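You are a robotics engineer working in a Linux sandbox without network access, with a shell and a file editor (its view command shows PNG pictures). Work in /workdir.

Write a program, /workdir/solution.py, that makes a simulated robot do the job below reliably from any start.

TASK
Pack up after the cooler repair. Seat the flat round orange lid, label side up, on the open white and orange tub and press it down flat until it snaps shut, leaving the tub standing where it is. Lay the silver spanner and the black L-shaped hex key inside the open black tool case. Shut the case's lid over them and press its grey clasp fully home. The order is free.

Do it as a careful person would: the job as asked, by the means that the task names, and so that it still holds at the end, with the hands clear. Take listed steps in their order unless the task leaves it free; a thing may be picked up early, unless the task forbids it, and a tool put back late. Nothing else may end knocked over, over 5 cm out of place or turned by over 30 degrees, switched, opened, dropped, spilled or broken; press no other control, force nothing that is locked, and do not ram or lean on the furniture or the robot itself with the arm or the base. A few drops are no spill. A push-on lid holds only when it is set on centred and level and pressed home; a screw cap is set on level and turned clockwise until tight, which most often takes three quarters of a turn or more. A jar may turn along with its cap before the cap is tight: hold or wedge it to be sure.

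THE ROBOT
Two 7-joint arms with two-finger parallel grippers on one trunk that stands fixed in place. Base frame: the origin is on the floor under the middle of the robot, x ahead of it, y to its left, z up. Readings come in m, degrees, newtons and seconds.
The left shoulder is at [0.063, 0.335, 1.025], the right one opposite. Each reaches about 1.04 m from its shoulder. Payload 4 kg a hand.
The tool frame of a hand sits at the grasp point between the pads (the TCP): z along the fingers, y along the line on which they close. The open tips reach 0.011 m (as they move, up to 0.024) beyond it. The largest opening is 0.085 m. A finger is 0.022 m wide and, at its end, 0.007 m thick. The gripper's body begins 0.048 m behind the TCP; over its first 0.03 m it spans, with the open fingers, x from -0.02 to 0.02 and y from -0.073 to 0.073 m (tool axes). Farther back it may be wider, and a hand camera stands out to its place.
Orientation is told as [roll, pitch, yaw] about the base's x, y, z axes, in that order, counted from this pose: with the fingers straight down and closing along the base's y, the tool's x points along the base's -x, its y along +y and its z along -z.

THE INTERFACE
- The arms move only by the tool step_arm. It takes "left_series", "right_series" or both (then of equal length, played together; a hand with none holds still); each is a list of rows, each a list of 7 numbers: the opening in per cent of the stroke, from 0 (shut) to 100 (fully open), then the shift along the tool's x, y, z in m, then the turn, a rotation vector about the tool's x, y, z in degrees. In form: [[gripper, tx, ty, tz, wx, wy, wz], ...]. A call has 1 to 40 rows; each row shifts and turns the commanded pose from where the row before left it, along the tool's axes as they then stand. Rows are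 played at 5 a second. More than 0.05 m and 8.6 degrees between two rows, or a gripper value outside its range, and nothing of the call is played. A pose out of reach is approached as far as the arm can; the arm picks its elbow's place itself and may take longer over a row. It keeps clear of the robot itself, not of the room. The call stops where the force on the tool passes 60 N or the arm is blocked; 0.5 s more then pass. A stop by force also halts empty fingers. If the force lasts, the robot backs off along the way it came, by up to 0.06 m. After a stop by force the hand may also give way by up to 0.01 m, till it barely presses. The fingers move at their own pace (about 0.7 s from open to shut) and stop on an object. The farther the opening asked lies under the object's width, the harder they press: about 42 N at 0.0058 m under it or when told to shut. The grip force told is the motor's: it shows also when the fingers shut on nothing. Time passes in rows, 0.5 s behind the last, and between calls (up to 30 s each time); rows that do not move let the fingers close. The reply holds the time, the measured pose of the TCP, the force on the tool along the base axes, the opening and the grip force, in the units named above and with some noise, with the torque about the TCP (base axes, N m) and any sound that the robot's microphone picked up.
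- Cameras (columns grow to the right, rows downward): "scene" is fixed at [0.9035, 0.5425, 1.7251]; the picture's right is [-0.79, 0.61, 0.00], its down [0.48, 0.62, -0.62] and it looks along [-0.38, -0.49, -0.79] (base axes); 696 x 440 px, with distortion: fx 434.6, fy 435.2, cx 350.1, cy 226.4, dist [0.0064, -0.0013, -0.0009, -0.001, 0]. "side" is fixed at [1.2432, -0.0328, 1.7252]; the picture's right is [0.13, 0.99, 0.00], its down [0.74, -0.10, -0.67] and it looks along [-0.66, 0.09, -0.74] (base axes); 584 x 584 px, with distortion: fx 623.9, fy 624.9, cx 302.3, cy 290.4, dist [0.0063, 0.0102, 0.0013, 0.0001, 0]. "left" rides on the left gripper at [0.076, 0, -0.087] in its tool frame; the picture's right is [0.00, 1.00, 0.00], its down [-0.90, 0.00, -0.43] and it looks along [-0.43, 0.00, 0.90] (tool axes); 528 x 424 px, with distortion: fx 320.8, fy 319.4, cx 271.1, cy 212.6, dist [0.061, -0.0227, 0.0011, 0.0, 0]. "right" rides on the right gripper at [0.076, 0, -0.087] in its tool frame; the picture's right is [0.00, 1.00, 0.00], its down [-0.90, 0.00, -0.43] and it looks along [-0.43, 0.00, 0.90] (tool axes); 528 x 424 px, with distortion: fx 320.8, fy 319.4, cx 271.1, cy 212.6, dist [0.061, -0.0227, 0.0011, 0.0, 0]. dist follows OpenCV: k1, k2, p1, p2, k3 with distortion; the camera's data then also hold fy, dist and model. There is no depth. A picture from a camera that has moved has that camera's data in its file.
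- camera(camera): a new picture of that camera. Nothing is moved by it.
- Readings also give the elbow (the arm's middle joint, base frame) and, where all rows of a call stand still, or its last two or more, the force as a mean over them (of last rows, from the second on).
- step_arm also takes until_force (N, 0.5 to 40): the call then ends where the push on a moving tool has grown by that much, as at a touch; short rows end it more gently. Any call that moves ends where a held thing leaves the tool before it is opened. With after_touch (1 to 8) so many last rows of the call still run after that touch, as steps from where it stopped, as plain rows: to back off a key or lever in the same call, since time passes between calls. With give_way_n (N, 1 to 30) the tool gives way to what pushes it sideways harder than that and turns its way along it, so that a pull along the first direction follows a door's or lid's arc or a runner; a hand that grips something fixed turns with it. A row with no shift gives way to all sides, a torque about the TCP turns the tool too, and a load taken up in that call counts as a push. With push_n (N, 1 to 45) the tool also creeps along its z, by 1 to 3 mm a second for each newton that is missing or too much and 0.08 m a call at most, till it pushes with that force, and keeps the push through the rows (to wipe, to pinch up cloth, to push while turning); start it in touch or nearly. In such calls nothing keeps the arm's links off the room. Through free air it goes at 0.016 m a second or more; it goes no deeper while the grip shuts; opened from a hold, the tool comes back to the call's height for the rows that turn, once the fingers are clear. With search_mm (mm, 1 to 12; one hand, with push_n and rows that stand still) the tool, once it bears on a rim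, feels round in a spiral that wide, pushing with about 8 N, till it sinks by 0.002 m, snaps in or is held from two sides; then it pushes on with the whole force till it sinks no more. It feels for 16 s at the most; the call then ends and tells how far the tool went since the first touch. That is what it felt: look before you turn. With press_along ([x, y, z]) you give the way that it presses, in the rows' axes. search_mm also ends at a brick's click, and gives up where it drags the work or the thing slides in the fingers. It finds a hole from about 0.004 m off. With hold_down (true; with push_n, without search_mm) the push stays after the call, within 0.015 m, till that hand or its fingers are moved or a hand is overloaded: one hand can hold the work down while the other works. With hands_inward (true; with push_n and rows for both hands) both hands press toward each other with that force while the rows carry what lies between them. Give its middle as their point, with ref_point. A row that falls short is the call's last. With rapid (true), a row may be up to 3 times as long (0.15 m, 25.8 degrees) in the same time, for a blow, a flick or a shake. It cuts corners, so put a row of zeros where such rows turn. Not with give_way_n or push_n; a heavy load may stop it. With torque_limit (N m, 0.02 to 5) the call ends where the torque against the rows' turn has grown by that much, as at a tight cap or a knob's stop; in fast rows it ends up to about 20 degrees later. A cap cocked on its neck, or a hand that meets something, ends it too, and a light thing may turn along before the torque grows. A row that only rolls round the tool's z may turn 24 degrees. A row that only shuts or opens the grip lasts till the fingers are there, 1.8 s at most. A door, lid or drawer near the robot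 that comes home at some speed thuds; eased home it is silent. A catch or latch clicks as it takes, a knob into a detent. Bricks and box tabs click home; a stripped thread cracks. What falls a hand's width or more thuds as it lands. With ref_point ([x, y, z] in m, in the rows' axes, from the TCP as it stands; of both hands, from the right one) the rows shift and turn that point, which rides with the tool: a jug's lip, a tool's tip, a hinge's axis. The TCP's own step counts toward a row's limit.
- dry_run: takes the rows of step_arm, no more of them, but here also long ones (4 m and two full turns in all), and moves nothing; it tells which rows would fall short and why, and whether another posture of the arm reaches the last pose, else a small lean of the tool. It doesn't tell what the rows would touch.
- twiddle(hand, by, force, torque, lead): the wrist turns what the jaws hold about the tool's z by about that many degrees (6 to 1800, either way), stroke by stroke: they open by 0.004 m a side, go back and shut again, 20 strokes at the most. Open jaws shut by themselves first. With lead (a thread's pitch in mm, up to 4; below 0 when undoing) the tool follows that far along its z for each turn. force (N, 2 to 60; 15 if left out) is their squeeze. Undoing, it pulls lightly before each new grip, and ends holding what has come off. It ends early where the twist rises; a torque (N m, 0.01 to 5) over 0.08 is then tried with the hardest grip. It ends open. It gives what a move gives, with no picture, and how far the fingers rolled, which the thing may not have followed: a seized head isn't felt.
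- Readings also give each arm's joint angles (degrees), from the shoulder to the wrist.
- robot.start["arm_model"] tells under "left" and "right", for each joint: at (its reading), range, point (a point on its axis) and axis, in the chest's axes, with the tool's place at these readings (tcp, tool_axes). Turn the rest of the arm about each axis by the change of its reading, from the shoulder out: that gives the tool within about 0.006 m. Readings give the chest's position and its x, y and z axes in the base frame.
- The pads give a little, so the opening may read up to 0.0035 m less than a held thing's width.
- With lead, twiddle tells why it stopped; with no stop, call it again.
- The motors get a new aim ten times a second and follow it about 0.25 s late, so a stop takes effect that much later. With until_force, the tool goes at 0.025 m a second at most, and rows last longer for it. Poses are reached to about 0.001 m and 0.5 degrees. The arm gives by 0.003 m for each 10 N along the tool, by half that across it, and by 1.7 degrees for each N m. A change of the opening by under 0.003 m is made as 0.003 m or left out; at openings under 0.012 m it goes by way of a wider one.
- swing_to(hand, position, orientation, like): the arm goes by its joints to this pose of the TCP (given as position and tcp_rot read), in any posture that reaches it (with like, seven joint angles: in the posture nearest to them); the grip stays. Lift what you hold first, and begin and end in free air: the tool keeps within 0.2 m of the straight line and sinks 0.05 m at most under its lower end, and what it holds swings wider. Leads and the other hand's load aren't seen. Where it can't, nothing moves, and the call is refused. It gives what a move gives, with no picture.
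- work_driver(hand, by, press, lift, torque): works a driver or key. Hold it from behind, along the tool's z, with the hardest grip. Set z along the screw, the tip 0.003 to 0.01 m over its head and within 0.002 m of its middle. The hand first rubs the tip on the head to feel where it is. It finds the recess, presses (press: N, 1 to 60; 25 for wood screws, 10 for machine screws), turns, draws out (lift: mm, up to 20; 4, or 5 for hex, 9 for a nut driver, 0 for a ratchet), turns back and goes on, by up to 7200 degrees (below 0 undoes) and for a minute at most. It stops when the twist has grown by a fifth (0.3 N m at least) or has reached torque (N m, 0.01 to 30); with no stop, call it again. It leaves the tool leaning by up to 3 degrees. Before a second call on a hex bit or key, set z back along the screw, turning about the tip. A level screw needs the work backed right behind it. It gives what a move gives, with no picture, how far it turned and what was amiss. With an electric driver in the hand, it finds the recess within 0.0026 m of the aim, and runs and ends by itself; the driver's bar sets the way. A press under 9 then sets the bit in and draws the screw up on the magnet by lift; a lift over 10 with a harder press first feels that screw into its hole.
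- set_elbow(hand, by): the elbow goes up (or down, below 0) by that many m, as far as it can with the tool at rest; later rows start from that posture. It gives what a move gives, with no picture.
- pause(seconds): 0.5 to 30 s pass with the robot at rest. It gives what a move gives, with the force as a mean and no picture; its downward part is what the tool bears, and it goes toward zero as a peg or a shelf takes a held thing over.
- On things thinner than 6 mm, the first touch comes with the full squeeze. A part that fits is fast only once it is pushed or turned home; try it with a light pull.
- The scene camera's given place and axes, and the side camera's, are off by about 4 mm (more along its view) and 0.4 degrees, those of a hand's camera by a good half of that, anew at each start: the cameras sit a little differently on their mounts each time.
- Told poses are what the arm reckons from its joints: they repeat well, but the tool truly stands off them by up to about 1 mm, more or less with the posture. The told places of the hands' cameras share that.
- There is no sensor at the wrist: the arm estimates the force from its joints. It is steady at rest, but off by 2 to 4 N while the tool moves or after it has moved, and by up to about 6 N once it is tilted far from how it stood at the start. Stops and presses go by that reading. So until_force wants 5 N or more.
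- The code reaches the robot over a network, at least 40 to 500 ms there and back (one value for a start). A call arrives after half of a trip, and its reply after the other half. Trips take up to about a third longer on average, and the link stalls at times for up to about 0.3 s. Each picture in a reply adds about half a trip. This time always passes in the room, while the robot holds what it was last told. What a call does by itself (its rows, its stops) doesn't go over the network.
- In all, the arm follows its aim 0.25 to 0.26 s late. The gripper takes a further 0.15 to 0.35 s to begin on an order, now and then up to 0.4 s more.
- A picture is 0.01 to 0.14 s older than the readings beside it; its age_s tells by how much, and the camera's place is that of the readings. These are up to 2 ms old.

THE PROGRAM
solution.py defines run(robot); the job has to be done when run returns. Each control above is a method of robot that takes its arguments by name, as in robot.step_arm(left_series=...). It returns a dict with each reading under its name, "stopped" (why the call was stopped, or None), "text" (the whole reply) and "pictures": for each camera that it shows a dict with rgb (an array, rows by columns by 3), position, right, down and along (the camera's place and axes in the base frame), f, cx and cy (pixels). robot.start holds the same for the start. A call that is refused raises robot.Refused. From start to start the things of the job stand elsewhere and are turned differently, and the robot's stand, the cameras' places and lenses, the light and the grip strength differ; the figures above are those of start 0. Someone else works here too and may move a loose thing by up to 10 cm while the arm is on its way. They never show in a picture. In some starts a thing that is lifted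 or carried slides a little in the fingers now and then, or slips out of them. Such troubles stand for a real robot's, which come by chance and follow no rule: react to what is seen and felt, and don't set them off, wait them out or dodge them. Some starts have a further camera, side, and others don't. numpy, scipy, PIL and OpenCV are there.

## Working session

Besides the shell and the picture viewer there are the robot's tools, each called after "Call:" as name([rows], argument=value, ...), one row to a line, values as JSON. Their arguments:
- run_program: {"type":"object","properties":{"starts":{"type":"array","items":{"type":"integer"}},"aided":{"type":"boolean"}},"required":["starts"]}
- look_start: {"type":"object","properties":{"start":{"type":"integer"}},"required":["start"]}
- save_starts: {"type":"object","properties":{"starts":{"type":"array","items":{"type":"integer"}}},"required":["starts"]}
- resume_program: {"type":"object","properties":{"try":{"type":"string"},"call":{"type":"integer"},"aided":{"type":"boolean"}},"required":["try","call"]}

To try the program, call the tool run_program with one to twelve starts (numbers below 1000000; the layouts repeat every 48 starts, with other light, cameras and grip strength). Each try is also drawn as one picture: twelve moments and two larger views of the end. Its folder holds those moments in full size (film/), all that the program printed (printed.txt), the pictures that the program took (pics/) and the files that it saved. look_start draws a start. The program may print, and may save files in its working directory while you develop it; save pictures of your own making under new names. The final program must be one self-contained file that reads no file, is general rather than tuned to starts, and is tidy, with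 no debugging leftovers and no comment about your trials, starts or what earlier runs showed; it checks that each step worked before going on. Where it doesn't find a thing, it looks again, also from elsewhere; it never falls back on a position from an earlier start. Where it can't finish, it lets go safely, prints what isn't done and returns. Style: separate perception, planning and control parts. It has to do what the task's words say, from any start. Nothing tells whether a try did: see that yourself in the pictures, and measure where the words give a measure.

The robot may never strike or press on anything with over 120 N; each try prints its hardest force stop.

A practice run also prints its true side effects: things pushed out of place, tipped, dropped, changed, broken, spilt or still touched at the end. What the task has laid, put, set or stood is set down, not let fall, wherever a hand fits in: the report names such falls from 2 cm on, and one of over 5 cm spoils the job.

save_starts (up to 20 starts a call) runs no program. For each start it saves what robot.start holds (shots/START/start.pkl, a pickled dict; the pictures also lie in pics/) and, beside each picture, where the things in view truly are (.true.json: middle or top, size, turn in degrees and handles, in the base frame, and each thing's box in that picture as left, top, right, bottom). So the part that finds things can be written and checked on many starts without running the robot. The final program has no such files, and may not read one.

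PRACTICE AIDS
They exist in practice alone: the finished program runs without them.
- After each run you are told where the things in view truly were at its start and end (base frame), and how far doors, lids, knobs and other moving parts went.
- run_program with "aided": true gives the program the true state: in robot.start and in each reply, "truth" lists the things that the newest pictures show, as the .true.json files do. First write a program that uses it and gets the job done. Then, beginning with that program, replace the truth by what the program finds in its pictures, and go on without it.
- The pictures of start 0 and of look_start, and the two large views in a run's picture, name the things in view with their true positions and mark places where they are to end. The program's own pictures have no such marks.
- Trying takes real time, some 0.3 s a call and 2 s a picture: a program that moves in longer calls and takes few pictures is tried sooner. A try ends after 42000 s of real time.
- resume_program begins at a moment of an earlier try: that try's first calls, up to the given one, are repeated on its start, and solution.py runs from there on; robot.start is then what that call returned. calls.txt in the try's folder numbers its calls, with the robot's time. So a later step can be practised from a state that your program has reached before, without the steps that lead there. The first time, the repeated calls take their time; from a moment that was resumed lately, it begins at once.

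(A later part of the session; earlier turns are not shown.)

Call:
run_program(starts=[25,27,28,29,30,31,32,33,35], aided=true)

```text
start 25: the program ran to its end; ended at 394 s after 243 calls; force stops 0; side effects: none; picture: runs/043_start25/film.png
truly, at the start (base frame, m): hand cleaner tub middle [0.603, 0.463, 0.925], turned 72.0 degrees; spanner middle [0.656, -0.245, 0.883], turned -58.0 degrees; tool case top [0.77, 0.08, 0.884], turned 73.0 degrees; hex key middle [0.658, -0.399, 0.882], turned 166.0 degrees; tool case lid middle [0.739, -0.022, 1.01], turned to 92.1 degrees (shut 0.0, open 105.0); tool case clasp middle [0.804, 0.192, 0.889], turned to 75.0 degrees (shut 0.0, open 75.0)
truly, at the end (base frame, m): hand cleaner tub middle [0.604, 0.464, 0.925], turned 72.0 degrees; spanner middle [0.72, 0.088, 0.887], turned 32.0 degrees; tool case top [0.766, 0.075, 0.884], turned 72.0 degrees; hex key middle [0.803, 0.054, 0.886], turned -165.0 degrees; tool case lid middle [0.766, 0.076, 0.91], turned to -0.0 degrees (shut 0.0, open 105.0); tool case clasp middle [0.8, 0.18, 0.905], turned to 0.0 degrees (shut 0.0, open 75.0); lid middle [0.604, 0.464, 0.968], turned -77.0 degrees
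truly, parts that move: tool case lid turns from 0 (shut) to 105 (open) degrees: 92.1 at the start, -0 to 101.3 on the way, -0 at the end; tool case clasp turns from 0 (shut) to 75 (open) degrees: 75 at the start, -0 to 75 on the way, 0 at the end; cooler latch turns from 0 (shut) to 90 (open) degrees: -0 at the start, -0 to -0 on the way, -0 at the end; plain end carrying handle turns from 0 (shut) to 168 (open) degrees: -0 at the start, -0 to -0 on the way, -0 at the end; cooler lid turns from 0 (shut) to 100 (open) degrees: -0 at the start, -0 to -0 on the way, -0 at the end
setback: the spanner is not in the fingers
in case: spanner False [ 0.001 -0.002  0.   ]
in case: hex key False [-0.001 -0.002  0.   ]
clasp force 15
lid off [-0.0006 -0.0009  0.005 ]
pressed 33 ['snap']
done

start 27: the program ran to its end; ended at 319 s after 195 calls; force stops 0; side effects: none; picture: runs/043_start27/film.png
truly, at the start (base frame, m): hand cleaner tub middle [0.752, 0.16, 0.925], turned 12.0 degrees; spanner middle [0.672, -0.455, 0.883], turned -135.0 degrees; tool case top [0.522, 0.037, 0.884], turned -87.0 degrees; hex key middle [0.529, -0.427, 0.882], turned 134.0 degrees; tool case lid middle [0.516, 0.143, 1.01], turned to 92.1 degrees (shut 0.0, open 105.0); tool case clasp middle [0.529, -0.081, 0.889], turned to 75.0 degrees (shut 0.0, open 75.0); tool case middle [0.504, 0.033, 0.893], turned -87.0 degrees
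truly, at the end (base frame, m): hand cleaner tub middle [0.752, 0.16, 0.925], turned 12.0 degrees; spanner middle [0.537, 0.017, 0.887], turned -150.0 degrees; tool case top [0.524, 0.036, 0.884], turned -87.0 degrees; hex key middle [0.484, 0.03, 0.886], turned -166.0 degrees; tool case lid middle [0.524, 0.036, 0.91], turned to -0.0 degrees (shut 0.0, open 105.0); tool case clasp middle [0.53, -0.073, 0.905], turned to 0.0 degrees (shut 0.0, open 75.0)
truly, parts that move: tool case lid turns from 0 (shut) to 105 (open) degrees: 92.1 at the start, -0 to 105 on the way, -0 at the end; tool case clasp turns from 0 (shut) to 75 (open) degrees: 75 at the start, -0 to 75 on the way, 0 at the end; cooler latch turns from 0 (shut) to 90 (open) degrees: -0 at the start, -0 to -0 on the way, -0 at the end; cooler lid turns from 0 (shut) to 100 (open) degrees: -0 at the start, -0 to -0 on the way, -0 at the end; plain end carrying handle turns from 0 (shut) to 168 (open) degrees: -0 at the start, -0 to -0 on the way, -0 at the end
in case: spanner False [-0.002 -0.006  0.   ]
in case: hex key False [-0.002  0.001  0.   ]
clasp force 15
lid off [-0.0002  0.0008  0.005 ]
pressed 28 ['snap']
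done

start 28: the program ran to its end; ended at 355 s after 194 calls; force stops 0; side effects: none; picture: runs/043_start28/film.png
truly, at the start (base frame, m): hand cleaner tub middle [0.796, 0.093, 0.925], turned 20.0 degrees; spanner middle [0.793, -0.439, 0.883], turned -34.0 degrees; tool case top [0.542, -0.103, 0.884], turned 6.0 degrees; hex key middle [0.514, -0.475, 0.882], turned 35.0 degrees; tool case lid middle [0.436, -0.115, 1.01], turned to 92.1 degrees (shut 0.0, open 105.0); tool case clasp middle [0.659, -0.09, 0.889], turned to 75.0 degrees (shut 0.0, open 75.0); tool case middle [0.547, -0.121, 0.893], turned 6.0 degrees
truly, at the end (base frame, m): hand cleaner tub middle [0.797, 0.093, 0.925], turned 20.0 degrees; spanner middle [0.578, -0.116, 0.887], turned -75.0 degrees; tool case top [0.541, -0.106, 0.884], turned 6.0 degrees; hex key middle [0.516, -0.129, 0.886], turned 95.0 degrees; tool case lid middle [0.541, -0.106, 0.91], turned to -0.0 degrees (shut 0.0, open 105.0); tool case clasp middle [0.65, -0.095, 0.905], turned to 0.0 degrees (shut 0.0, open 75.0)
truly, parts that move: tool case lid turns from 0 (shut) to 105 (open) degrees: 92.1 at the start, -0 to 92.2 on the way, -0 at the end; tool case clasp turns from 0 (shut) to 75 (open) degrees: 75 at the start, -0 to 75 on the way, 0 at the end; cooler latch turns from 0 (shut) to 90 (open) degrees: -0 at the start, -0 to -0 on the way, -0 at the end; cooler lid turns from 0 (shut) to 100 (open) degrees: -0 at the start, -0 to -0 on the way, -0 at the end; plain end carrying handle turns from 0 (shut) to 168 (open) degrees: -0 at the start, -0 to -0 on the way, -0 at the end
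in case: spanner False [ 0.005 -0.032  0.   ]
in case: hex key False [-0.002  0.001  0.   ]
clasp force 22
lid off [0.0002 0.0009 0.005 ]
pressed 28 ['snap']
done

start 29: the program ran to its end; ended at 1266 s after 753 calls; force stops 0; side effects: filler/cap on the floor; picture: runs/043_start29/film.png
truly, at the start (base frame, m): hand cleaner tub middle [0.513, 0.427, 0.925], turned -102.0 degrees; spanner middle [0.589, -0.489, 0.883], turned 116.0 degrees; tool case top [0.517, 0.074, 0.884], turned -51.0 degrees; hex key middle [0.424, -0.154, 0.882], turned 13.0 degrees; tool case lid middle [0.45, 0.157, 1.01], turned to 92.1 degrees (shut 0.0, open 105.0); tool case clasp middle [0.591, -0.018, 0.889], turned to 75.0 degrees (shut 0.0, open 75.0); lid middle [0.37, 0.32, 0.885], turned -90.0 degrees; tool case middle [0.505, 0.06, 0.893], turned -51.0 degrees
truly, at the end (base frame, m): hand cleaner tub middle [0.513, 0.427, 0.925], turned -102.0 degrees; tool case top [0.519, 0.067, 0.884], turned -51.0 degrees; tool case lid middle [0.519, 0.067, 0.91], turned to -0.0 degrees (shut 0.0, open 105.0); tool case clasp middle [0.588, -0.018, 0.905], turned to 0.0 degrees (shut 0.0, open 75.0)
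truly, parts that move: tool case lid turns from 0 (shut) to 105 (open) degrees: 92.1 at the start, -0 to 105 on the way, -0 at the end; tool case clasp turns from 0 (shut) to 75 (open) degrees: 75 at the start, -0 to 75 on the way, 0 at the end; cooler latch turns from 0 (shut) to 90 (open) degrees: -0 at the start, -0 to -0 on the way, -0 at the end; cooler lid turns from 0 (shut) to 100 (open) degrees: -0 at the start, -0 to -0 on the way, -0 at the end; drain end carrying handle turns from 0 (shut) to 168 (open) degrees: -0 at the start, -0 to -0 on the way, -0 at the end; plain end carrying handle turns from 0 (shut) to 168 (open) degrees: -0 at the start, -0 to -0 on the way, -0 at the end
setback: the bench is not seen
setback: the right hand was stopped: stopped in row 7 (right hand): the held thing left the tool; the commanded pose is now the measured one
setback: the right hand was stopped: stopped in row 7 (right hand): the held thing left the tool; the commanded pose is now the measured one
in case: spanner False [0.    0.004 0.   ]
setback: the hex key is not seen
in case: hex key False [ 0.    -0.001  0.   ]
clasp force 22
setback: the left hand was stopped: stopped in row 6 (left hand): the held thing left the tool; the commanded pose is now the measured one
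setback: no way to put the lid back
setback: the lid is not seen
setback: the lid is not seen
setback: the lid is not seen
setback: the lid is not seen
setback: the lid is not seen
setback: the lid is not seen
setback: the lid is not seen
setback: the lid is not seen
setback: the lid is not seen
setback: the lid is not seen
setback: the lid is not seen
setback: the lid is not seen
setback: the lid is not seen
setback: the lid is not seen
setback: the lid is not seen
setback: the lid is not seen
not done: the lid is not snapped onto the tub

start 30: the program ran to its end; ended at 413 s after 244 calls; force stops 0; side effects: none; picture: runs/043_start30/film.png
truly, at the start (base frame, m): hand cleaner tub middle [0.69, 0.326, 0.925], turned 33.0 degrees; spanner middle [0.579, -0.331, 0.883], turned -28.0 degrees; tool case top [0.641, -0.015, 0.884], turned -4.0 degrees; hex key middle [0.74, -0.345, 0.882], turned 141.0 degrees; tool case lid middle [0.535, -0.008, 1.01], turned to 92.1 degrees (shut 0.0, open 105.0); tool case clasp middle [0.758, -0.024, 0.889], turned to 75.0 degrees (shut 0.0, open 75.0); tool case middle [0.643, -0.033, 0.893], turned -4.0 degrees
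truly, at the end (base frame, m): hand cleaner tub middle [0.69, 0.326, 0.925], turned 33.0 degrees; spanner middle [0.64, -0.064, 0.887], turned -42.0 degrees; tool case top [0.641, -0.016, 0.884], turned -4.0 degrees; hex key middle [0.69, 0.007, 0.886], turned -115.0 degrees; tool case lid middle [0.641, -0.016, 0.91], turned to -0.0 degrees (shut 0.0, open 105.0); tool case clasp middle [0.75, -0.024, 0.905], turned to 0.0 degrees (shut 0.0, open 75.0)
truly, parts that move: tool case lid turns from 0 (shut) to 105 (open) degrees: 92.1 at the start, -0 to 92.5 on the way, -0 at the end; tool case clasp turns from 0 (shut) to 75 (open) degrees: 75 at the start, -0 to 75 on the way, 0 at the end; cooler latch turns from 0 (shut) to 90 (open) degrees: -0 at the start, -0 to -0 on the way, -0 at the end; cooler lid turns from 0 (shut) to 100 (open) degrees: -0 at the start, -0 to -0 on the way, -0 at the end; plain end carrying handle turns from 0 (shut) to 168 (open) degrees: -0 at the start, -0 to -0 on the way, -0 at the end
setback: the spanner is not in the fingers
in case: spanner False [ 0.006 -0.008  0.   ]
in case: hex key False [0.003 0.001 0.   ]
clasp force 22
lid off [-0.0012 -0.0009  0.005 ]
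pressed 33 ['snap']
done

start 31: the program ran to its end; ended at 343 s after 207 calls; force stops 0; side effects: none; picture: runs/043_start31/film.png
truly, at the start (base frame, m): hand cleaner tub middle [0.661, 0.399, 0.925], turned -168.0 degrees; spanner middle [0.751, -0.298, 0.883], turned 61.0 degrees; tool case top [0.56, -0.043, 0.884], turned -87.0 degrees; hex key middle [0.652, -0.54, 0.882], turned -89.0 degrees; tool case lid middle [0.553, 0.086, 1.006], turned to 105.0 degrees (shut 0.0, open 105.0); tool case clasp middle [0.567, -0.16, 0.889], turned to 75.0 degrees (shut 0.0, open 75.0); lid middle [0.52, 0.27, 0.885], turned -90.0 degrees; tool case middle [0.542, -0.047, 0.893], turned -87.0 degrees
truly, at the end (base frame, m): hand cleaner tub middle [0.661, 0.399, 0.925], turned -168.0 degrees; spanner middle [0.584, -0.054, 0.887], turned 29.0 degrees; tool case top [0.565, -0.042, 0.884], turned -87.0 degrees; hex key middle [0.518, -0.035, 0.886], turned 31.0 degrees; tool case lid middle [0.565, -0.043, 0.91], turned to -0.0 degrees (shut 0.0, open 105.0); tool case clasp middle [0.571, -0.152, 0.905], turned to 0.0 degrees (shut 0.0, open 75.0); lid middle [0.661, 0.399, 0.968], turned -90.0 degrees
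truly, parts that move: tool case lid turns from 0 (shut) to 105 (open) degrees: 105 at the start, -0 to 105 on the way, -0 at the end; tool case clasp turns from 0 (shut) to 75 (open) degrees: 75 at the start, -0 to 75 on the way, 0 at the end; cooler latch turns from 0 (shut) to 90 (open) degrees: -0 at the start, -0 to -0 on the way, -0 at the end; cooler lid turns from 0 (shut) to 100 (open) degrees: -0 at the start, -0 to -0 on the way, -0 at the end; plain end carrying handle turns from 0 (shut) to 168 (open) degrees: -0 at the start, -0 to -0 on the way, -0 at the end
in case: spanner False [ 0.002 -0.002  0.   ]
in case: hex key False [0.001 0.003 0.   ]
clasp force 22
lid off [-0.0027 -0.0021  0.005 ]
pressed 33 ['snap']
done

start 32: the program ran to its end; ended at 561 s after 319 calls; force stops 0; side effects: none; picture: runs/043_start32/film.png
truly, at the start (base frame, m): hand cleaner tub middle [0.724, 0.35, 0.925], turned 0.0 degrees; spanner middle [0.485, -0.149, 0.883], turned -19.0 degrees; tool case top [0.768, 0.097, 0.884], turned -3.0 degrees; hex key middle [0.685, -0.182, 0.882], turned -40.0 degrees; tool case lid middle [0.663, 0.103, 1.01], turned to 91.5 degrees (shut 0.0, open 105.0); tool case clasp middle [0.886, 0.09, 0.889], turned to 75.0 degrees (shut 0.0, open 75.0); lid middle [0.52, 0.32, 0.885], turned -90.0 degrees
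truly, at the end (base frame, m): hand cleaner tub middle [0.724, 0.35, 0.925], turned 0.0 degrees; spanner middle [0.551, -0.192, 0.883], turned -22.0 degrees; tool case top [0.768, 0.097, 0.884], turned -3.0 degrees; hex key middle [0.792, 0.049, 0.886], turned -55.0 degrees; tool case lid middle [0.663, 0.103, 1.01], turned to 91.5 degrees (shut 0.0, open 105.0); tool case clasp middle [0.886, 0.09, 0.889], turned to 75.0 degrees (shut 0.0, open 75.0)
truly, parts that move: tool case lid turns from 0 (shut) to 105 (open) degrees: 91.5 at the start, 91.5 to 91.5 on the way, 91.5 at the end; tool case clasp turns from 0 (shut) to 75 (open) degrees: 75 at the start, 75 to 75 on the way, 75 at the end; cooler latch turns from 0 (shut) to 90 (open) degrees: -0 at the start, -0 to -0 on the way, -0 at the end; plain end carrying handle turns from 0 (shut) to 168 (open) degrees: -0 at the start, -0 to -0 on the way, -0 at the end; cooler lid turns from 0 (shut) to 100 (open) degrees: -0 at the start, -0 to -0 on the way, -0 at the end
setback: the spanner is not in the fingers
setback: the spanner is not where it was
setback: the spanner is not where it was
setback: the spanner is not where it was
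setback: the spanner is not where it was
setback: the spanner is not where it was
setback: the spanner is not where it was
setback: the spanner is not where it was
setback: the spanner is not where it was
in case: hex key False [0.001 0.002 0.   ]
lid off [0.     0.0004 0.005 ]
pressed 33 ['snap']
setback: the spanner is not where it was
setback: the spanner is not where it was
setback: the spanner is not where it was
setback: the spanner is not where it was
setback: the spanner is not where it was
setback: the spanner is not where it was
setback: the spanner is not where it was
setback: the spanner is not where it was
setback: the spanner is not where it was
not done: the spanner is not in the case; the case is not shut and clasped

start 33: the program ran to its end; ended at 368 s after 195 calls; force stops 0; side effects: none; picture: runs/043_start33/film.png
truly, at the start (base frame, m): hand cleaner tub middle [0.723, 0.261, 0.925], turned -167.0 degrees; spanner middle [0.772, -0.469, 0.883], turned -10.0 degrees; tool case top [0.647, -0.053, 0.884], turned -87.0 degrees; hex key middle [0.638, -0.425, 0.882], turned -105.0 degrees; tool case lid middle [0.642, 0.053, 1.01], turned to 92.1 degrees (shut 0.0, open 105.0); tool case clasp middle [0.653, -0.171, 0.889], turned to 75.0 degrees (shut 0.0, open 75.0)
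truly, at the end (base frame, m): hand cleaner tub middle [0.724, 0.261, 0.925], turned -167.0 degrees; spanner middle [0.66, -0.084, 0.887], turned -9.0 degrees; tool case top [0.653, -0.052, 0.884], turned -87.0 degrees; tool case lid middle [0.653, -0.052, 0.91], turned to -0.0 degrees (shut 0.0, open 105.0); tool case clasp middle [0.658, -0.162, 0.905], turned to 0.0 degrees (shut 0.0, open 75.0)
truly, parts that move: tool case lid turns from 0 (shut) to 105 (open) degrees: 92.1 at the start, -0 to 105 on the way, -0 at the end; tool case clasp turns from 0 (shut) to 75 (open) degrees: 75 at the start, -0 to 75 on the way, 0 at the end; cooler latch turns from 0 (shut) to 90 (open) degrees: -0 at the start, -0 to -0 on the way, -0 at the end; cooler lid turns from 0 (shut) to 100 (open) degrees: -0 at the start, -0 to -0 on the way, -0 at the end; plain end carrying handle turns from 0 (shut) to 168 (open) degrees: -0 at the start, -0 to -0 on the way, -0 at the end
in case: spanner False [ 0.004 -0.005  0.   ]
in case: hex key False [0.003 0.002 0.   ]
clasp force 15
lid off [0.     0.0002 0.005 ]
pressed 15 ['snap']
done

start 35: the program ran to its end; ended at 302 s after 193 calls; force stops 0; side effects: none; picture: runs/043_start35/film.png
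truly, at the start (base frame, m): hand cleaner tub middle [0.654, 0.451, 0.925], turned -176.0 degrees; spanner middle [0.801, -0.441, 0.883], turned -27.0 degrees; tool case top [0.713, 0.042, 0.884], turned -112.0 degrees; hex key middle [0.552, -0.348, 0.882], turned -172.0 degrees; tool case lid middle [0.753, 0.14, 1.01], turned to 92.1 degrees (shut 0.0, open 105.0); tool case clasp middle [0.668, -0.067, 0.889], turned to 75.0 degrees (shut 0.0, open 75.0)
truly, at the end (base frame, m): hand cleaner tub middle [0.655, 0.452, 0.925], turned -176.0 degrees; spanner middle [0.688, 0.01, 0.887], turned -27.0 degrees; tool case top [0.719, 0.043, 0.884], turned -112.0 degrees; hex key middle [0.722, 0.062, 0.886], turned 174.0 degrees; tool case lid middle [0.719, 0.042, 0.91], turned to -0.0 degrees (shut 0.0, open 105.0); tool case clasp middle [0.677, -0.059, 0.905], turned to 0.0 degrees (shut 0.0, open 75.0); lid middle [0.655, 0.452, 0.968], turned -77.0 degrees
truly, parts that move: tool case lid turns from 0 (shut) to 105 (open) degrees: 92.1 at the start, -0 to 105 on the way, -0 at the end; tool case clasp turns from 0 (shut) to 75 (open) degrees: 75 at the start, -0 to 75 on the way, 0 at the end; cooler latch turns from 0 (shut) to 90 (open) degrees: -0 at the start, -0 to -0 on the way, -0 at the end; cooler lid turns from 0 (shut) to 100 (open) degrees: -0 at the start, -0 to -0 on the way, -0 at the end; plain end carrying handle turns from 0 (shut) to 168 (open) degrees: -0 at the start, -0 to -0 on the way, -0 at the end
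in case: spanner False [-0.001 -0.004  0.   ]
in case: hex key False [0.001 0.003 0.   ]
clasp force 15
lid off [ 0.0006 -0.0006  0.005 ]
pressed 28 ['snap']
done
```

```bash
cd /workdir; n=$(grep -n "slide_lid" runs/043_start29/trace.txt | head -1 | cut -d: -f1); sed -n "$((n-3)),$((n+125))p" runs/043_start29/trace.txt | cut -c1-235 | grep -v "find_case\|find_tool\|find_clutter\|survey<"
```

```text
      plan_lid_grip left 1.13 {} 0.6s
      plan_lid_slide [0.3106 0.3624 0.8895] 1.4s
207 518 move<travel<go l [0.3759, 0.3215, 1.0343] F [-2.4, 0.5, 1.6] w 0.0852   
208 VIEW 73 left slide_lid<seal_tub<carry_out 
      find_lid [0.3724 0.3209 0.8895] 0.0s
      find_bench_edge [0.2853 0.6505] -0.2  0.0s
209 521 grip<slide_lid<seal_tub l [0.3758, 0.3216, 1.0344] F [-2.7, 0.8, 2.1] w 0.0   
210 523 move<come_down_on<slide_lid l [0.3721, 0.3205, 0.9302] F [-0.6, 0.8, 1.2] w 0.0   
211 525 feel<come_down_on<slide_lid l [0.3725, 0.3206, 0.9136] F [0.8, -0.3, 1.2] w 0.0 stopped in row 8 (left hand): the force on the tool changed by as much  
212 529 draw_along<slide_lid<seal_tub l [0.3106, 0.3629, 0.9134] F [2.0, -2.4, 6.5] w 0.0    | lid [[0.311 0.361 0.885] -90.0 0]
213 531 move<slide_lid<seal_tub l [0.3083, 0.3631, 1.0309] F [1.3, 1.6, -0.7] w 0.0   
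214 534 grip<slide_lid<seal_tub l [0.3083, 0.3631, 1.0304] F [1.2, 1.5, -0.6] w 0.0852   
215 VIEW 74 left slide_lid<seal_tub<carry_out 
      find_lid [0.3128 0.3618 0.8895] 0.0s
      find_bench_edge [0.2833 0.6505] -0.2  0.0s
216 538 move<travel<go l [0.4408, 0.3577, 1.3498] F [0.2, -0.9, 0.3] w 0.0852   
217 539 move<travel<go l [0.4392, 0.3609, 1.3502] F [0.6, -1.6, 1.2] w 0.0852   
      plan_lid_grip left 1.12 {} 0.7s
218 542 swing<travel<go l [0.3699, 0.3604, 1.4236] F [0.7, -0.6, 0.5] w 0.0852   
219 545 swing<travel<go l [0.3007, 0.5042, 1.0503] F [0.7, 0.7, -0.8] w 0.0852   
220 548 swing<travel<go l [0.219, 0.4362, 0.9854] F [0.0, -0.1, 2.1] w 0.0852   
221 550 swing<travel<go l [0.2184, 0.4362, 0.8854] F [-0.8, 0.5, 2.8] w 0.0852   
222 552 grip<take_lid<lay_lid l [0.2184, 0.4363, 0.8856] F [-0.8, 0.7, 2.8] w 0.0376   
223 556 feel<take_lid<lay_lid l [0.2531, 0.4011, 0.8855] F [-0.1, 0.1, 2.1] w 0.0376   
224 558 grip<take_lid<lay_lid l [0.2529, 0.4013, 0.8855] F [-0.1, 0.1, 2.4] w 0.0092   
225 562 move<take_lid<lay_lid l [0.3038, 0.4005, 0.9807] F [-0.1, 0.5, 2.3] w 0.0096    | lid [[0.361 0.36 0.978] -90.0 3]
226 565 move<travel<go l [0.3193, 0.4782, 1.0186] F [1.4, -0.2, 2.6] w 0.0 stopped in row 6 (left hand): the held thing left the tool; the comman   | lid [[0.372 0.478 0.893] 158.0 172]
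      SETBACK 4 the left hand was stopped: stopped in row 6 (left hand): the held thing left the tool; the commanded pose is now the measured one
227 567 grip<travel<go l [0.3194, 0.4785, 1.0186] F [1.3, -0.5, 1.4] w 0.0852    | lid [[0.372 0.478 0.885] 166.0 180]
228 570 swing<travel<go l [0.3481, 0.4239, 1.0369] F [-2.4, -0.2, 0.2] w 0.0852   
229 574 swing<travel<go l [0.4395, 0.3602, 1.3498] F [1.8, -0.8, 0.4] w 0.0852   
230 VIEW 75 left glance<carry_out 
231 VIEW 76 right glance<carry_out 
      find_lid None 0.1s
      find_tub [0.5149 0.4283 0.969 ] 0.1s
      find_upturned_lid [0.3747 0.4796 0.8895] 0.1s
      plan_lid_grip left 2.66 {} 5.7s
      plan_lid_grip left 2.70 {} 6.6s
      plan_lid_grip left 2.64 {} 4.4s
      plan_lid_grip left 2.74 {} 5.5s
      plan_lid_grip left 1.98 {} 2.5s
      plan_lid_grip left 3.03 {} 2.4s
      plan_lid_slide [0.3102 0.3998 0.8895] 27.2s
232 607 move<travel<go l [0.3745, 0.4798, 1.0334] F [0.3, -0.3, 0.0] w 0.0852   
233 VIEW 77 left slide_lid<seal_tub<carry_out 
      find_upturned_lid [0.3734 0.4799 0.8895] 0.1s
      find_bench_edge [0.2848 0.6505] -0.2  0.0s
234 610 grip<slide_lid<seal_tub l [0.3747, 0.4796, 1.0338] F [0.2, 0.4, -0.2] w 0.0   
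235 612 move<come_down_on<slide_lid l [0.3739, 0.4796, 0.922] F [-0.1, -0.1, -1.1] w 0.0   
236 615 feel<come_down_on<slide_lid l [0.3738, 0.4799, 0.9077] F [-0.6, 0.6, -0.2] w 0.0 stopped in row 7 (left hand): the force on the tool changed by as much  
237 619 draw_along<slide_lid<seal_tub l [0.3127, 0.3982, 0.9075] F [2.3, 2.7, 6.8] w 0.0    | lid [[0.312 0.397 0.885] 166.0 180]
238 622 move<slide_lid<seal_tub l [0.311, 0.3972, 1.0252] F [-0.4, -0.6, -3.3] w 0.0    | lid [[0.311 0.396 0.885] 166.0 180]
239 624 grip<slide_lid<seal_tub l [0.311, 0.3973, 1.0247] F [-0.3, -0.8, -3.0] w 0.0852   
240 VIEW 78 left slide_lid<seal_tub<carry_out 
      find_upturned_lid [0.3116 0.3981 0.8895] 0.0s
      find_bench_edge [0.2833 0.6505] -0.2  0.0s
241 628 move<travel<go l [0.4417, 0.3603, 1.3496] F [-0.2, -1.9, 1.2] w 0.0852   
      plan_lid_grip left 2.05 {} 2.6s
242 635 swing<travel<go l [0.337, 0.5053, 1.0411] F [-0.8, 0.1, 0.7] w 0.0852   
243 638 swing<travel<go l [0.2529, 0.5081, 1.0194] F [-0.2, -1.7, 2.0] w 0.0852   
244 641 swing<travel<go l [0.1747, 0.5155, 1.0859] F [0.4, -0.4, 1.5] w 0.0852   
245 643 swing<travel<go l [0.2175, 0.4724, 0.8859] F [-0.3, -0.4, 0.9] w 0.0852   
246 645 grip<take_lid<lay_lid l [0.2175, 0.4727, 0.886] F [-0.4, -0.4, 0.9] w 0.0379   
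247 650 feel<take_lid<lay_lid l [0.2518, 0.4374, 0.8855] F [0.2, -1.5, 1.5] w 0.0379   
248 651 grip<take_lid<lay_lid l [0.2519, 0.4372, 0.8857] F [-0.2, -1.3, 1.9] w 0.0096    | lid [[0.311 0.396 0.886] 166.0 180]
249 660 move<take_lid<lay_lid l [0.3024, 0.4373, 0.9804] F [0.1, -1.5, 1.9] w 0.0096    | lid [[0.356 0.392 0.991] 153.0 123]
250 669 move<take_lid<lay_lid l [0.3024, 0.4374, 0.9804] F [0.0, -1.1, 1.7] w 0.0096    | lid [[0.344 0.38 0.986] 107.0 28]
251 672 move<take_lid<lay_lid l [0.3019, 0.4373, 0.9801] F [0.7, -0.3, 2.3] w 0.0096    | lid [[0.342 0.379 0.98] 104.0 1]
252 676 swing<travel<go l [0.2597, 0.48, 1.1811] F [0.8, -1.0, 3.0] w 0.0096    | lid [[0.3 0.422 1.181] 104.0 1]
      SETBACK 5 no way to put the lid back
253 679 grip<travel<go l [0.2597, 0.4799, 1.1807] F [0.7, -0.9, 3.1] w 0.0852  ['heard: thud, thud'] 
254 681 swing<travel<go l [0.26, 0.4802, 1.2699] F [1.4, -0.3, 1.5] w 0.0852   
255 686 swing<travel<go l [0.468, 0.4091, 1.0712] F [-0.3, -1.0, -0.3] w 0.0852   
256 691 swing<travel<go l [0.4399, 0.3604, 1.3508] F [1.5, -0.6, 0.4] w 0.0852   
257 VIEW 79 left glance<carry_out 
258 VIEW 80 right glance<carry_out 
      find_lid None 0.1s
      find_tub [0.5146 0.4284 0.969 ] 0.1s
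      find_upturned_lid None 0.1s
      SETBACK 6 the lid is not seen
261 699 move<travel<go l [0.4401, 0.0004, 1.3506] F [1.4, -0.8, 1.6] w 0.0852   
263 703 move<travel<go l [0.5798, 0.1519, 1.3512] F [-0.9, -0.3, 0.7] w 0.0852   
264 704 move<travel<go l [0.5806, 0.1497, 1.3496] F [0.0, -1.6, 1.9] w 0.0852   
266 710 move<travel<go l [0.3606, 0.5482, 1.3503] F [-0.3, -2.0, 0.1] w 0.0848   
268 714 move<travel<go l [0.4404, 0.359, 1.3503] F [0.5, -0.5, 1.2] w 0.0852   
269 718 move<travel<go r [0.5789, -0.1509, 1.351] F [0.7, 0.2, 0.5] w 0.0852   
271 724 move<travel<go r [0.4005, -0.6196, 1.3508] F [1.6, 1.8, 1.5] w 0.0852   
273 728 move<travel<go r [0.4399, -0.3805, 1.3509] F [0.6, -0.5, 1.7] w 0.0852   
      find_lid None 0.3s
      find_tub [0.5146 0.4284 0.969 ] 0.4s
      find_upturned_lid None 0.5s
      SETBACK 7 the lid is not seen
278 740 move<travel<go l [0.4413, -0.0011, 1.3479] F [0.3, -0.6, -0.1] w 0.0852   
279 741 move<travel<go l [0.4393, 0.0005, 1.3509] F [-0.5, -1.5, 1.3] w 0.0852   
281 745 move<travel<go l [0.5801, 0.1492, 1.3504] F [0.6, -1.5, 2.1] w 0.0852   
283 750 move<travel<go l [0.3608, 0.5509, 1.348] F [0.5, -1.8, 1.0] w 0.0852   
284 751 move<travel<go l [0.3608, 0.5499, 1.35] F [0.8, -0.3, 1.4] w 0.0852   
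286 754 move<travel<go l [0.4411, 0.3587, 1.3499] F [0.5, -0.2, 0.4] w 0.0848   
287 758 move<travel<go r [0.5785, -0.1492, 1.3513] F [0.2, -0.2, 2.5] w 0.0852   
288 759 move<travel<go r [0.5807, -0.1508, 1.3497] F [0.5, 1.4, 2.4] w 0.0852   
290 765 move<travel<go r [0.3998, -0.6195, 1.3492] F [-0.2, -1.8, 1.2] w 0.0852   
292 769 move<travel<go r [0.4408, -0.3805, 1.3494] F [0.3, 0.0, 1.8] w 0.0852   
      find_lid None 0.4s
      find_tub [0.5142 0.4288 0.969 ] 0.6s
      find_upturned_lid None 0.6s
```

View /workdir/runs/043_start29/film.png

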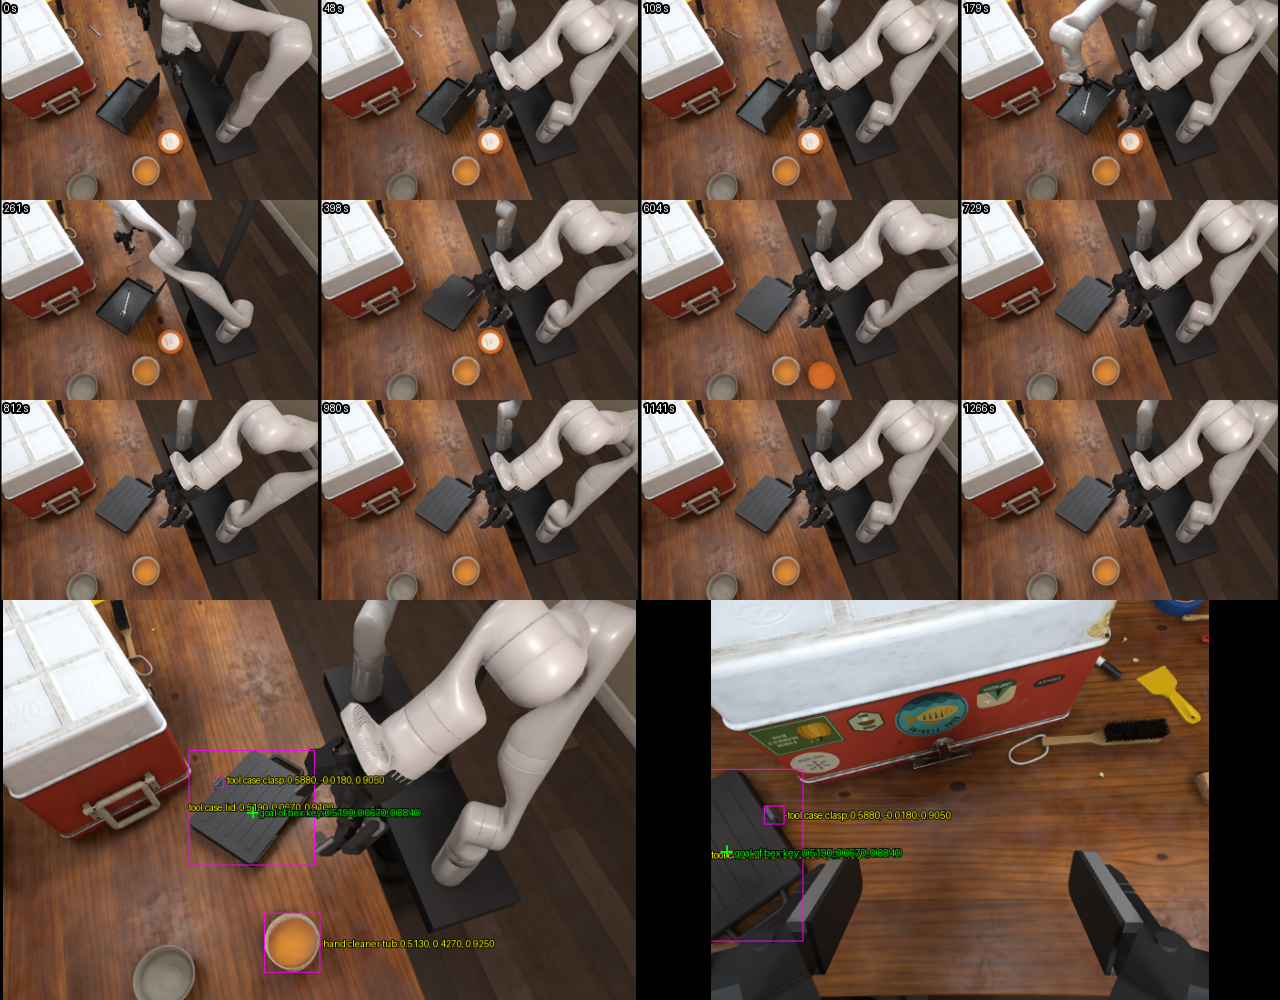

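```bash
cd /workdir && awk '$2>=640 && $2<=682 || $3>=640 && $3<=682' runs/043_start29/calls.txt | cut -c1-200 | head -30; head -3 runs/043_start29/calls.txt | cut -c1-200; sed -n 1,375p src/p3*.py
```

```text
318 640.6 s swing_to
319 643.2 s swing_to
320 645.2 s step_arm
321 649.5 s step_arm
322 651.4 s step_arm
323 660.3 s step_arm
324 669.1 s step_arm
325 672.4 s step_arm
326 676.2 s swing_to
327 679.2 s step_arm
328 680.9 s swing_to
1 7.2 s swing_to
2 15.4 s swing_to
3 15.8 s camera
# ================================================================ planning

STROKE = 0.085      # the gripper's largest opening


def tip_reach(opening):
    """How far the finger tips stand beyond the TCP; they swing forward as they shut."""
    return np.sqrt(0.0575 ** 2 - (0.037 - (STROKE - opening) / 2) ** 2) - 0.033


FINGER_BALLS = 10   # so many of a hand's balls, the first ones, are its fingers


def hand_balls(opening):
    """Balls (x, y, z, radius in the tool's axes) that fill the hand up to the wrist."""
    tip, half = tip_reach(opening), opening / 2
    finger = [(x, half + 0.004, tip - back, 0.007) for x in (-0.005, 0.005) for back in (0.007, 0.019)]
    finger += [(0, half + 0.008, tip - 0.033, 0.013)]
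    linkage = [(0, half + 0.015, tip - 0.05, 0.018), (0, 0.039 + 0.38 * half, -0.052, 0.02),
               (0, 0.046 + 0.15 * half, -0.075, 0.019), (0.056, 0.027, -0.15, 0.024)]
    middle = [(0, 0, -0.07, 0.028), (-0.04, 0, -0.1, 0.024), (0.081, 0, -0.097, 0.026),
              (0.056, 0, -0.15, 0.024), (0, 0, -0.31, 0.06)]
    middle += [(0, 0, z, 0.043) for z in (-0.11, -0.145, -0.18, -0.215, -0.255)]
    mirror = np.array([1, -1, 1, 1])
    return np.vstack([finger, finger * mirror, linkage, linkage * mirror, middle])


def carried(balls, poses):
    """The balls in the base frame, for each of these poses of the tool."""
    places, axes = np.array([pose.p for pose in poses]), np.array([pose.R for pose in poses])
    centres = places[:, None] + np.einsum("nij,bj->nbi", axes, balls[:, :3])
    return np.concatenate([centres, np.broadcast_to(balls[:, 3:], (*centres.shape[:2], 1))], -1)


class Arm:
    """One arm's kinematics, from the model that the robot gives. Joint angles are in radians."""
    WRIST = 0.31    # from the wrist's middle to the TCP

    def __init__(self, start, hand):
        model, chest = start["arm_model"][hand], np.array(start["chest axes"]).T
        origin = np.array(start["chest position"])
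        self.zero = np.radians(model["at"])
        self.low, self.high = np.radians(model["range"]).T
        self.points = np.array(model["point"]) @ chest.T + origin
        self.axes = np.array([unit(axis) for axis in model["axis"]]) @ chest.T
        self.tool = Pose(chest @ model["tcp"] + origin,
                         Rotation.from_matrix(chest @ np.array(model["tool_axes"]).T).as_matrix())
        self.cross = np.array([np.cross(np.eye(3), axis) for axis in self.axes])
        self.shoulder = self.points[1]

    def forward(self, q):
        """The tool's pose, and a point on each joint's axis and that axis."""
        d = (q - self.zero)[:, None, None]
        turns = np.eye(3) + np.sin(d) * self.cross + (1 - np.cos(d)) * self.cross @ self.cross
        R, t = np.eye(3), np.zeros(3)
        points, axes = np.empty((7, 3)), np.empty((7, 3))
        for i in range(7):
            points[i], axes[i] = R @ self.points[i] + t, R @ self.axes[i]
            R = R @ turns[i]
            t = points[i] - R @ self.points[i]
        return Pose(R @ self.tool.p + t, R @ self.tool.R), points, axes

    def link_balls(self, q):
        """Balls that fill the forearm and the outer part of the upper arm."""
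        _, points, _ = self.forward(q)
        centres = np.vstack([np.linspace(points[5], points[3], 7)[1:], np.linspace(points[3], points[1], 8)[1:5]])
        return np.column_stack([centres, np.full(len(centres), 0.055)])

    def balls(self, q, hand):
        """The hand's balls and the links', in this posture."""
        return np.vstack([carried(hand, [self.forward(q)[0]])[0], self.link_balls(q)])

    def stretch(self, poses):
        """How far the wrist is from the shoulder, for each pose."""
        return np.linalg.norm([pose.p - self.WRIST * pose.R[:, 2] - self.shoulder for pose in poses], axis=1)

    def give(self, point):
        """How far the arm gives for each newton at this point: the farther out, the softer it is."""
        return 0.0019 * level_gap(point, self.shoulder) ** 2

    def firmest_push(self, point):
        """The force that the arm can keep up there; where it gives by more, it counts as blocked."""
        return 0.039 / self.give(point)

    def solve(self, goal, q, rounds=25):
        """The posture near q that reaches the pose, whatever the joints' ranges; or None."""
        for _ in range(rounds):
            pose, points, axes = self.forward(q)
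            error = np.r_[goal.p - pose.p, 0.3 * Rotation.from_matrix(goal.R @ pose.R.T).as_rotvec()]
            if error @ error < 1e-7:
                return q
            J = np.vstack([np.cross(axes, pose.p - points).T, 0.3 * axes.T])
            change = J.T @ np.linalg.solve(J @ J.T + 1e-4 * np.eye(6), error)
            q = q + change * min(1, 0.5 / np.abs(change).max())
        return None

    def within(self, q, spare=0.07):
        return q is not None and (q > self.low + spare).all() and (q < self.high - spare).all()

    def follow(self, q, poses):
        """The postures that the arm runs through along these poses, or None if it cannot."""
        postures = []
        for pose in poses:
            before, q = q, self.solve(pose, q, 12)
            if not self.within(q) or np.abs(q - before).max() > 0.7:
                return None
            postures.append(q)
        return postures

    def strain(self, q):
        """How awkward a posture is: near the joints' ends, twisted, or with a straight wrist."""
        nearness = np.minimum(q - self.low, self.high - q)
        return (2 * np.sum(np.maximum(0.4 - nearness, 0) ** 2) + 0.1 * q[2] ** 2 + 0.015 * (q[4] ** 2 + q[6] ** 2)
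                + max(0.3 - abs(q[5]), 0))

    def postures(self, pose):
        """Different postures that reach the pose with the elbow up, the easiest first."""
        wrist = pose.p - self.WRIST * pose.R[:, 2] - self.shoulder
        found = []
        for twist, (roll, bend) in itertools.product((0, -0.7, 0.7), ((0, 1), (1.6, 1.2), (-1.6, 1.2), (0, -0.7))):
            q = np.array([-np.arctan2(wrist[1], wrist[0]) + twist, 0.4, twist, 1.5, roll, bend, 0.0])
            spin = self.forward(q)[0].R.T @ pose.R[:, 0]
            q[6] = np.arctan2(spin[1], spin[0])
            q = self.solve(pose, q)
            if q is not None:
                q = (q + np.pi) % (2 * np.pi) - np.pi
                if self.within(q) and all(np.abs(q - other).max() > 0.25 for other in found):
                    found.append(q)
        return sorted(found, key=self.strain)


class Option:
    """One way to do a step: a hand, the poses it goes through, and what that costs.

    touches names the things that the fingers may touch, ignores those left out of the check.
    load holds balls for what the hand carries. begun tells that the hand is in the first pose
    already. Further details become attributes.
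    """

    def __init__(self, cost, hand, poses, opening=0.0, touches=(), ignores=(), load=None, begun=False, **details):
        self.cost, self.hand, self.poses, self.opening = cost, hand, poses, opening
        self.touches, self.ignores, self.load, self.begun = touches, ignores, load, begun
        self.postures = self.route = None   # filled in by the planner; no route means a straight way
        vars(self).update(details)

    def resembles(self, other):
        mine, its = self.poses[0], other.poses[0]
        return (self.hand == other.hand and np.linalg.norm(mine.p - its.p) < 0.04
                and np.linalg.norm(turn_between(mine.R, its.R)) < 12)


def loaded_hand(opening, load):
    """A hand's balls with its load's put first, and how many of them are meant to touch things."""
    balls = hand_balls(opening)
    return (balls, FINGER_BALLS) if load is None else (np.vstack([load, balls]), FINGER_BALLS + len(load))


class Planner:
    """Picks among options those that the arm reaches clear of everything, and finds the way there."""
    ENOUGH_ROOM = 0.025
    TRAVEL_ROOMS = (0.06, 0.02)     # the room that is wished for on the way, and the least
    LONGEST, SHORTEST = 0.726, 0.25     # from shoulder to wrist

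    def __init__(self, arms, scene, postures, failed=()):
        self.arms, self.postures, self.failed, self.reserved = arms, dict(postures), failed, {}
        self.blocks = scene.blocks()
        self.blocks["pole"] = Block((-0.05, 0, 1.3), (0, 0, 0.6), radius=0.03, margin=0.015)
        self.blocks["platform"] = Block((0.05, 0, 0.7), (0.125, 0.46, 0.04), margin=0.015)
        for hand, arm in arms.items():
            self.blocks[hand + " shoulder"] = Block(arm.shoulder - 0.14 * UP, (0, 0, 0.16), radius=0.05)

    def supposing(self, hand, q):
        """A planner for the time when this arm stands in that posture."""
        later = copy.copy(self)
        later.postures = {**self.postures, hand: q}
        return later

    def with_blocks(self, changes):
        """A planner for the time when these things stand elsewhere, or are gone (None)."""
        later = copy.copy(self)
        later.blocks = {name: block for name, block in {**self.blocks, **changes}.items() if block}
        return later

    def reserving(self, plan):
        """A planner for the other arm, which keeps out of all the room that this plan needs."""
        later, arm = copy.copy(self), self.arms[plan.hand]
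        balls = loaded_hand(plan.opening, plan.load)[0]
        postures = [self.postures[plan.hand], *plan.postures[::3], plan.postures[-1]]
        later.reserved = {plan.hand: np.vstack([arm.balls(q, balls) for q in postures])}
        return later

    def other_arm(self, hand):
        other = other_hand(hand)
        if other in self.reserved:
            return self.reserved[other]
        return self.arms[other].balls(self.postures[other], hand_balls(STROKE / 2))

    def gaps(self, balls, other_arm, touching=0, touches=(), ignores=()):
        """Things by poses: the clearance of these balls (poses by balls by 4), whose first ones may touch some."""
        flat = balls.reshape(-1, 4)
        to_arm = cdist(flat[:, :3], other_arm[:, :3]) - flat[:, 3:] - other_arm[:, 3]
        gaps = [to_arm.reshape(len(balls), -1).min(1) - 0.015]
        for name, block in self.blocks.items():
            if name not in ignores:
                mine = balls[:, touching:] if name in touches else balls
                gaps.append((block.distance(mine[..., :3]) - mine[..., 3]).min(1) - block.margin)
        return np.array(gaps)

    def room(self, balls, other_arm):
        return self.gaps(balls, other_arm).min()

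    def hand_gaps(self, option, poses, other_arm):
        balls, touching = loaded_hand(option.opening, option.load)
        return self.gaps(carried(balls, poses), other_arm, touching, option.touches, option.ignores)

    def crowding(self, room):
        """What it costs to have so little room."""
        return np.where(room > 0, 1.5 * np.maximum(1 - room / self.ENOUGH_ROOM, 0) ** 2, np.inf)

    def within_reach(self, option):
        stretch = self.arms[option.hand].stretch(option.poses)
        return self.SHORTEST < stretch.min() and stretch.max() < self.LONGEST

    def ranked(self, options, others):
        """The options that are in reach and clear of everything, the cheapest first."""
        queue = sorted((option.cost, i, False, option) for i, option in enumerate(options))
        while queue:
            _, i, checked, option = heapq.heappop(queue)
            if checked:
                yield option
            elif self.within_reach(option):
                gaps = self.hand_gaps(option, traced(option.poses), others[option.hand])
                if option.begun:    # what is too near already only must not come nearer
                    gaps += np.maximum(0.004 - gaps[:, :1], 0)
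                if gaps.min() > 0:
                    stretch = self.arms[option.hand].stretch(option.poses).max()
                    option.cost += self.crowding(gaps.min()) + 15 * max(stretch - 0.7, 0)
                    option.cost += 0.6 * sum(map(option.resembles, self.failed))
                    heapq.heappush(queue, (option.cost, i, True, option))

    def plans(self, options, tries=40):
        """The options that can be done, the best first, each with its postures and route."""
        others = {hand: self.other_arm(hand) for hand in HANDS}
        ready = []
        for option in itertools.chain(itertools.islice(self.ranked(options, others), tries), [None]):
            ready.sort(key=lambda plan: plan.cost)
            while ready and (option is None or ready[0].cost < option.cost + 0.2 or len(ready) > 7):
                plan = ready.pop(0)
                if plan.route is None or self.find_route(plan, others[plan.hand]):
                    yield plan
            if option and self.find_postures(option, others[option.hand]):
                ready.append(option)

    def best(self, options):
        return next(self.plans(options), None)

    def travelling_hand(self, option):
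        """Empty hands travel open, so that their camera sees."""
        return loaded_hand(STROKE if option.load is None else option.opening, option.load)[0]

    def clear_on_the_way(self, hand, postures, balls, other_arm, wanted):
        """Whether a way keeps its distance; near its ends, no more than the ends have is asked."""
        rooms = np.array([self.room(self.arms[hand].balls(q, balls)[None], other_arm) for q in postures])
        count = np.arange(len(rooms))
        asked = np.minimum(rooms[0] + 0.003 * count, rooms[-1] + 0.003 * count[::-1]) - 0.004
        return rooms[-1] > 0 and (rooms > np.minimum(asked, wanted)).all()

    def first_postures(self, option, other_arm):
        """Postures in the option's first pose, each with whether it takes a swing to get there."""
        arm, now = self.arms[option.hand], self.postures[option.hand]
        if option.begun:
            return [(now, False)]
        firsts = [(q, True) for q in arm.postures(option.poses[0])[:4]]
        straight = arm.follow(now, between(arm.forward(now)[0], option.poses[0], 0.03, 8))
        if straight and self.clear_on_the_way(option.hand, [now] + straight, self.travelling_hand(option),
                                              other_arm, self.TRAVEL_ROOMS[0]):
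            firsts.insert(0, (straight[-1], False))
        return firsts

    def find_postures(self, option, other_arm):
        arm, now = self.arms[option.hand], self.postures[option.hand]
        way, found = traced(option.poses), []
        for first, swung in self.first_postures(option, other_arm):
            postures = arm.follow(first, way)
            if postures and self.room(np.array([arm.link_balls(q) for q in postures]), other_arm) > 0.01:
                travel = 0.25 + 0.04 * np.abs(first - now).max() if swung else 0
                found.append((max(map(arm.strain, postures)) + travel, postures, [] if swung else None))
        if found:
            strain, option.postures, option.route = min(found, key=lambda entry: entry[0])
            option.cost += strain
        return bool(found)

    def find_route(self, option, other_arm):
        return any(self.find_roomy_route(option, other_arm, wanted) for wanted in self.TRAVEL_ROOMS)

    def find_roomy_route(self, option, other_arm, wanted):
        """Postures to swing through to the option's first one: directly, or by way of higher ones."""
        hand, arm = option.hand, self.arms[option.hand]
        start, goal = self.postures[hand], option.postures[0]
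        balls = self.travelling_hand(option)

        def raised(q):
            pose = arm.forward(q)[0]
            shifts = [0.1 * UP, -0.1 * pose.R[:, 2], 0.2 * UP - 0.06 * pose.R[:, 2], (1.27 - pose.p[2]) * UP]
            ways = [arm.follow(q, between(pose, shifted(pose, shift), 0.05, 90)) for shift in shifts]
            return [way[-1] for way in ways if way]

        def drawn_in(q):
            return np.array([q[0], -0.2, 0.0, 1.3, q[4], np.clip(q[5], -1.3, 1.3), q[6]])

        nodes = [start, goal] + raised(start) + raised(goal) + [drawn_in(start), drawn_in(goal)]
        queue, done = [(0.0, [0])], set()
        while queue:
            length, path = heapq.heappop(queue)
            if path[-1] in done:
                continue
            if len(path) > 1:
                a, b = nodes[path[-2]], nodes[path[-1]]
                steps = np.linspace(a, b, int(np.abs(b - a).max() / 0.07) + 2)
                if not self.clear_on_the_way(hand, steps, balls, other_arm, wanted):
                    continue
            done.add(path[-1])
            if path[-1] == 1:
                option.route = [q for i, j in zip(path, path[1:]) for q in self.short_swings(arm, nodes[i], nodes[j])]
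                return True
            for j in set(range(len(nodes))) - done:
                heapq.heappush(queue, (length + 0.3 + np.linalg.norm(nodes[j] - nodes[path[-1]]), path + [j]))
        return False

    def short_swings(self, arm, a, b):
        """The swing from a to b, cut into pieces in each of which the tool keeps near a straight line."""
        places = np.array([arm.forward(q)[0].p for q in np.linspace(a, b, 7)])
        astray = np.linalg.norm(places - np.linspace(places[0], places[-1], 7), axis=1).max()
        if astray < 0.1 and places[:, 2].min() > min(places[0, 2], places[-1, 2]) - 0.025:
            return [b]
        return self.short_swings(arm, a, (a + b) / 2) + self.short_swings(arm, (a + b) / 2, b)


# ---------------------------------------------------------------- ways to look and to press

CAMERA_AIM = 15     # what lies this far from the fingers' direction shows above their tips
FINGER_HALF_WIDTH, FINGER_END = 0.011, 0.007


def survey_pose(y, x=0.44):
    """High over the bench's front, with the camera looking down and ahead."""
    return Pose(np.array([x, y, 1.35]), tool_axes(leaning(43, 0), heading(0)))


def parking_options(hand):
    """Out of the other arm's way, with a view of this side of the bench."""
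    ys = (0.36, 0.46, 0.58) if hand == "left" else (-0.38, -0.48, -0.6)
    return [Option(i, hand, [survey_pose(y)], STROKE) for i, y in enumerate(ys)]


def viewing_options(planner, target, hands=HANDS, avoid=()):
    """Poses from which a hand's camera has a free sight of the target, away from the eyes in avoid."""
    for hand in hands:
        outward = yaw_of(target - planner.arms[hand].shoulder)
        other_arm = planner.other_arm(hand)
        for far, tilt, swivel in itertools.product((0.4, 0.5, 0.62, 0.74), (5, 18, 32, 44, 54), (0, -35, 35, -70, 70)):
            sight = leaning(tilt, outward + swivel)
            eye = target - far * sight
            line = np.linspace(target - 0.12 * sight, eye, 10)
            if planner.room(np.column_stack([line, np.linspace(0.05, 0.02, 10)])[None], other_arm) < -0.01:
                continue
            across = np.cross(UP, heading(outward + swivel))
            R = tool_axes(turn(across, -CAMERA_AIM) @ sight, heading(outward + swivel) + UP)
            seen_before = sum(np.linalg.norm(eye - old) < 0.15 for old in avoid)
            yield Option(tilt / 50 + abs(swivel) / 300 + far + seen_before, hand,
                         [Pose(eye - R @ CAMERA_PLACE, R)], STROKE)


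def tip_on(point, R, opening=0.0):
    """The pose in which the lowest part of the finger tips is on the point."""
```

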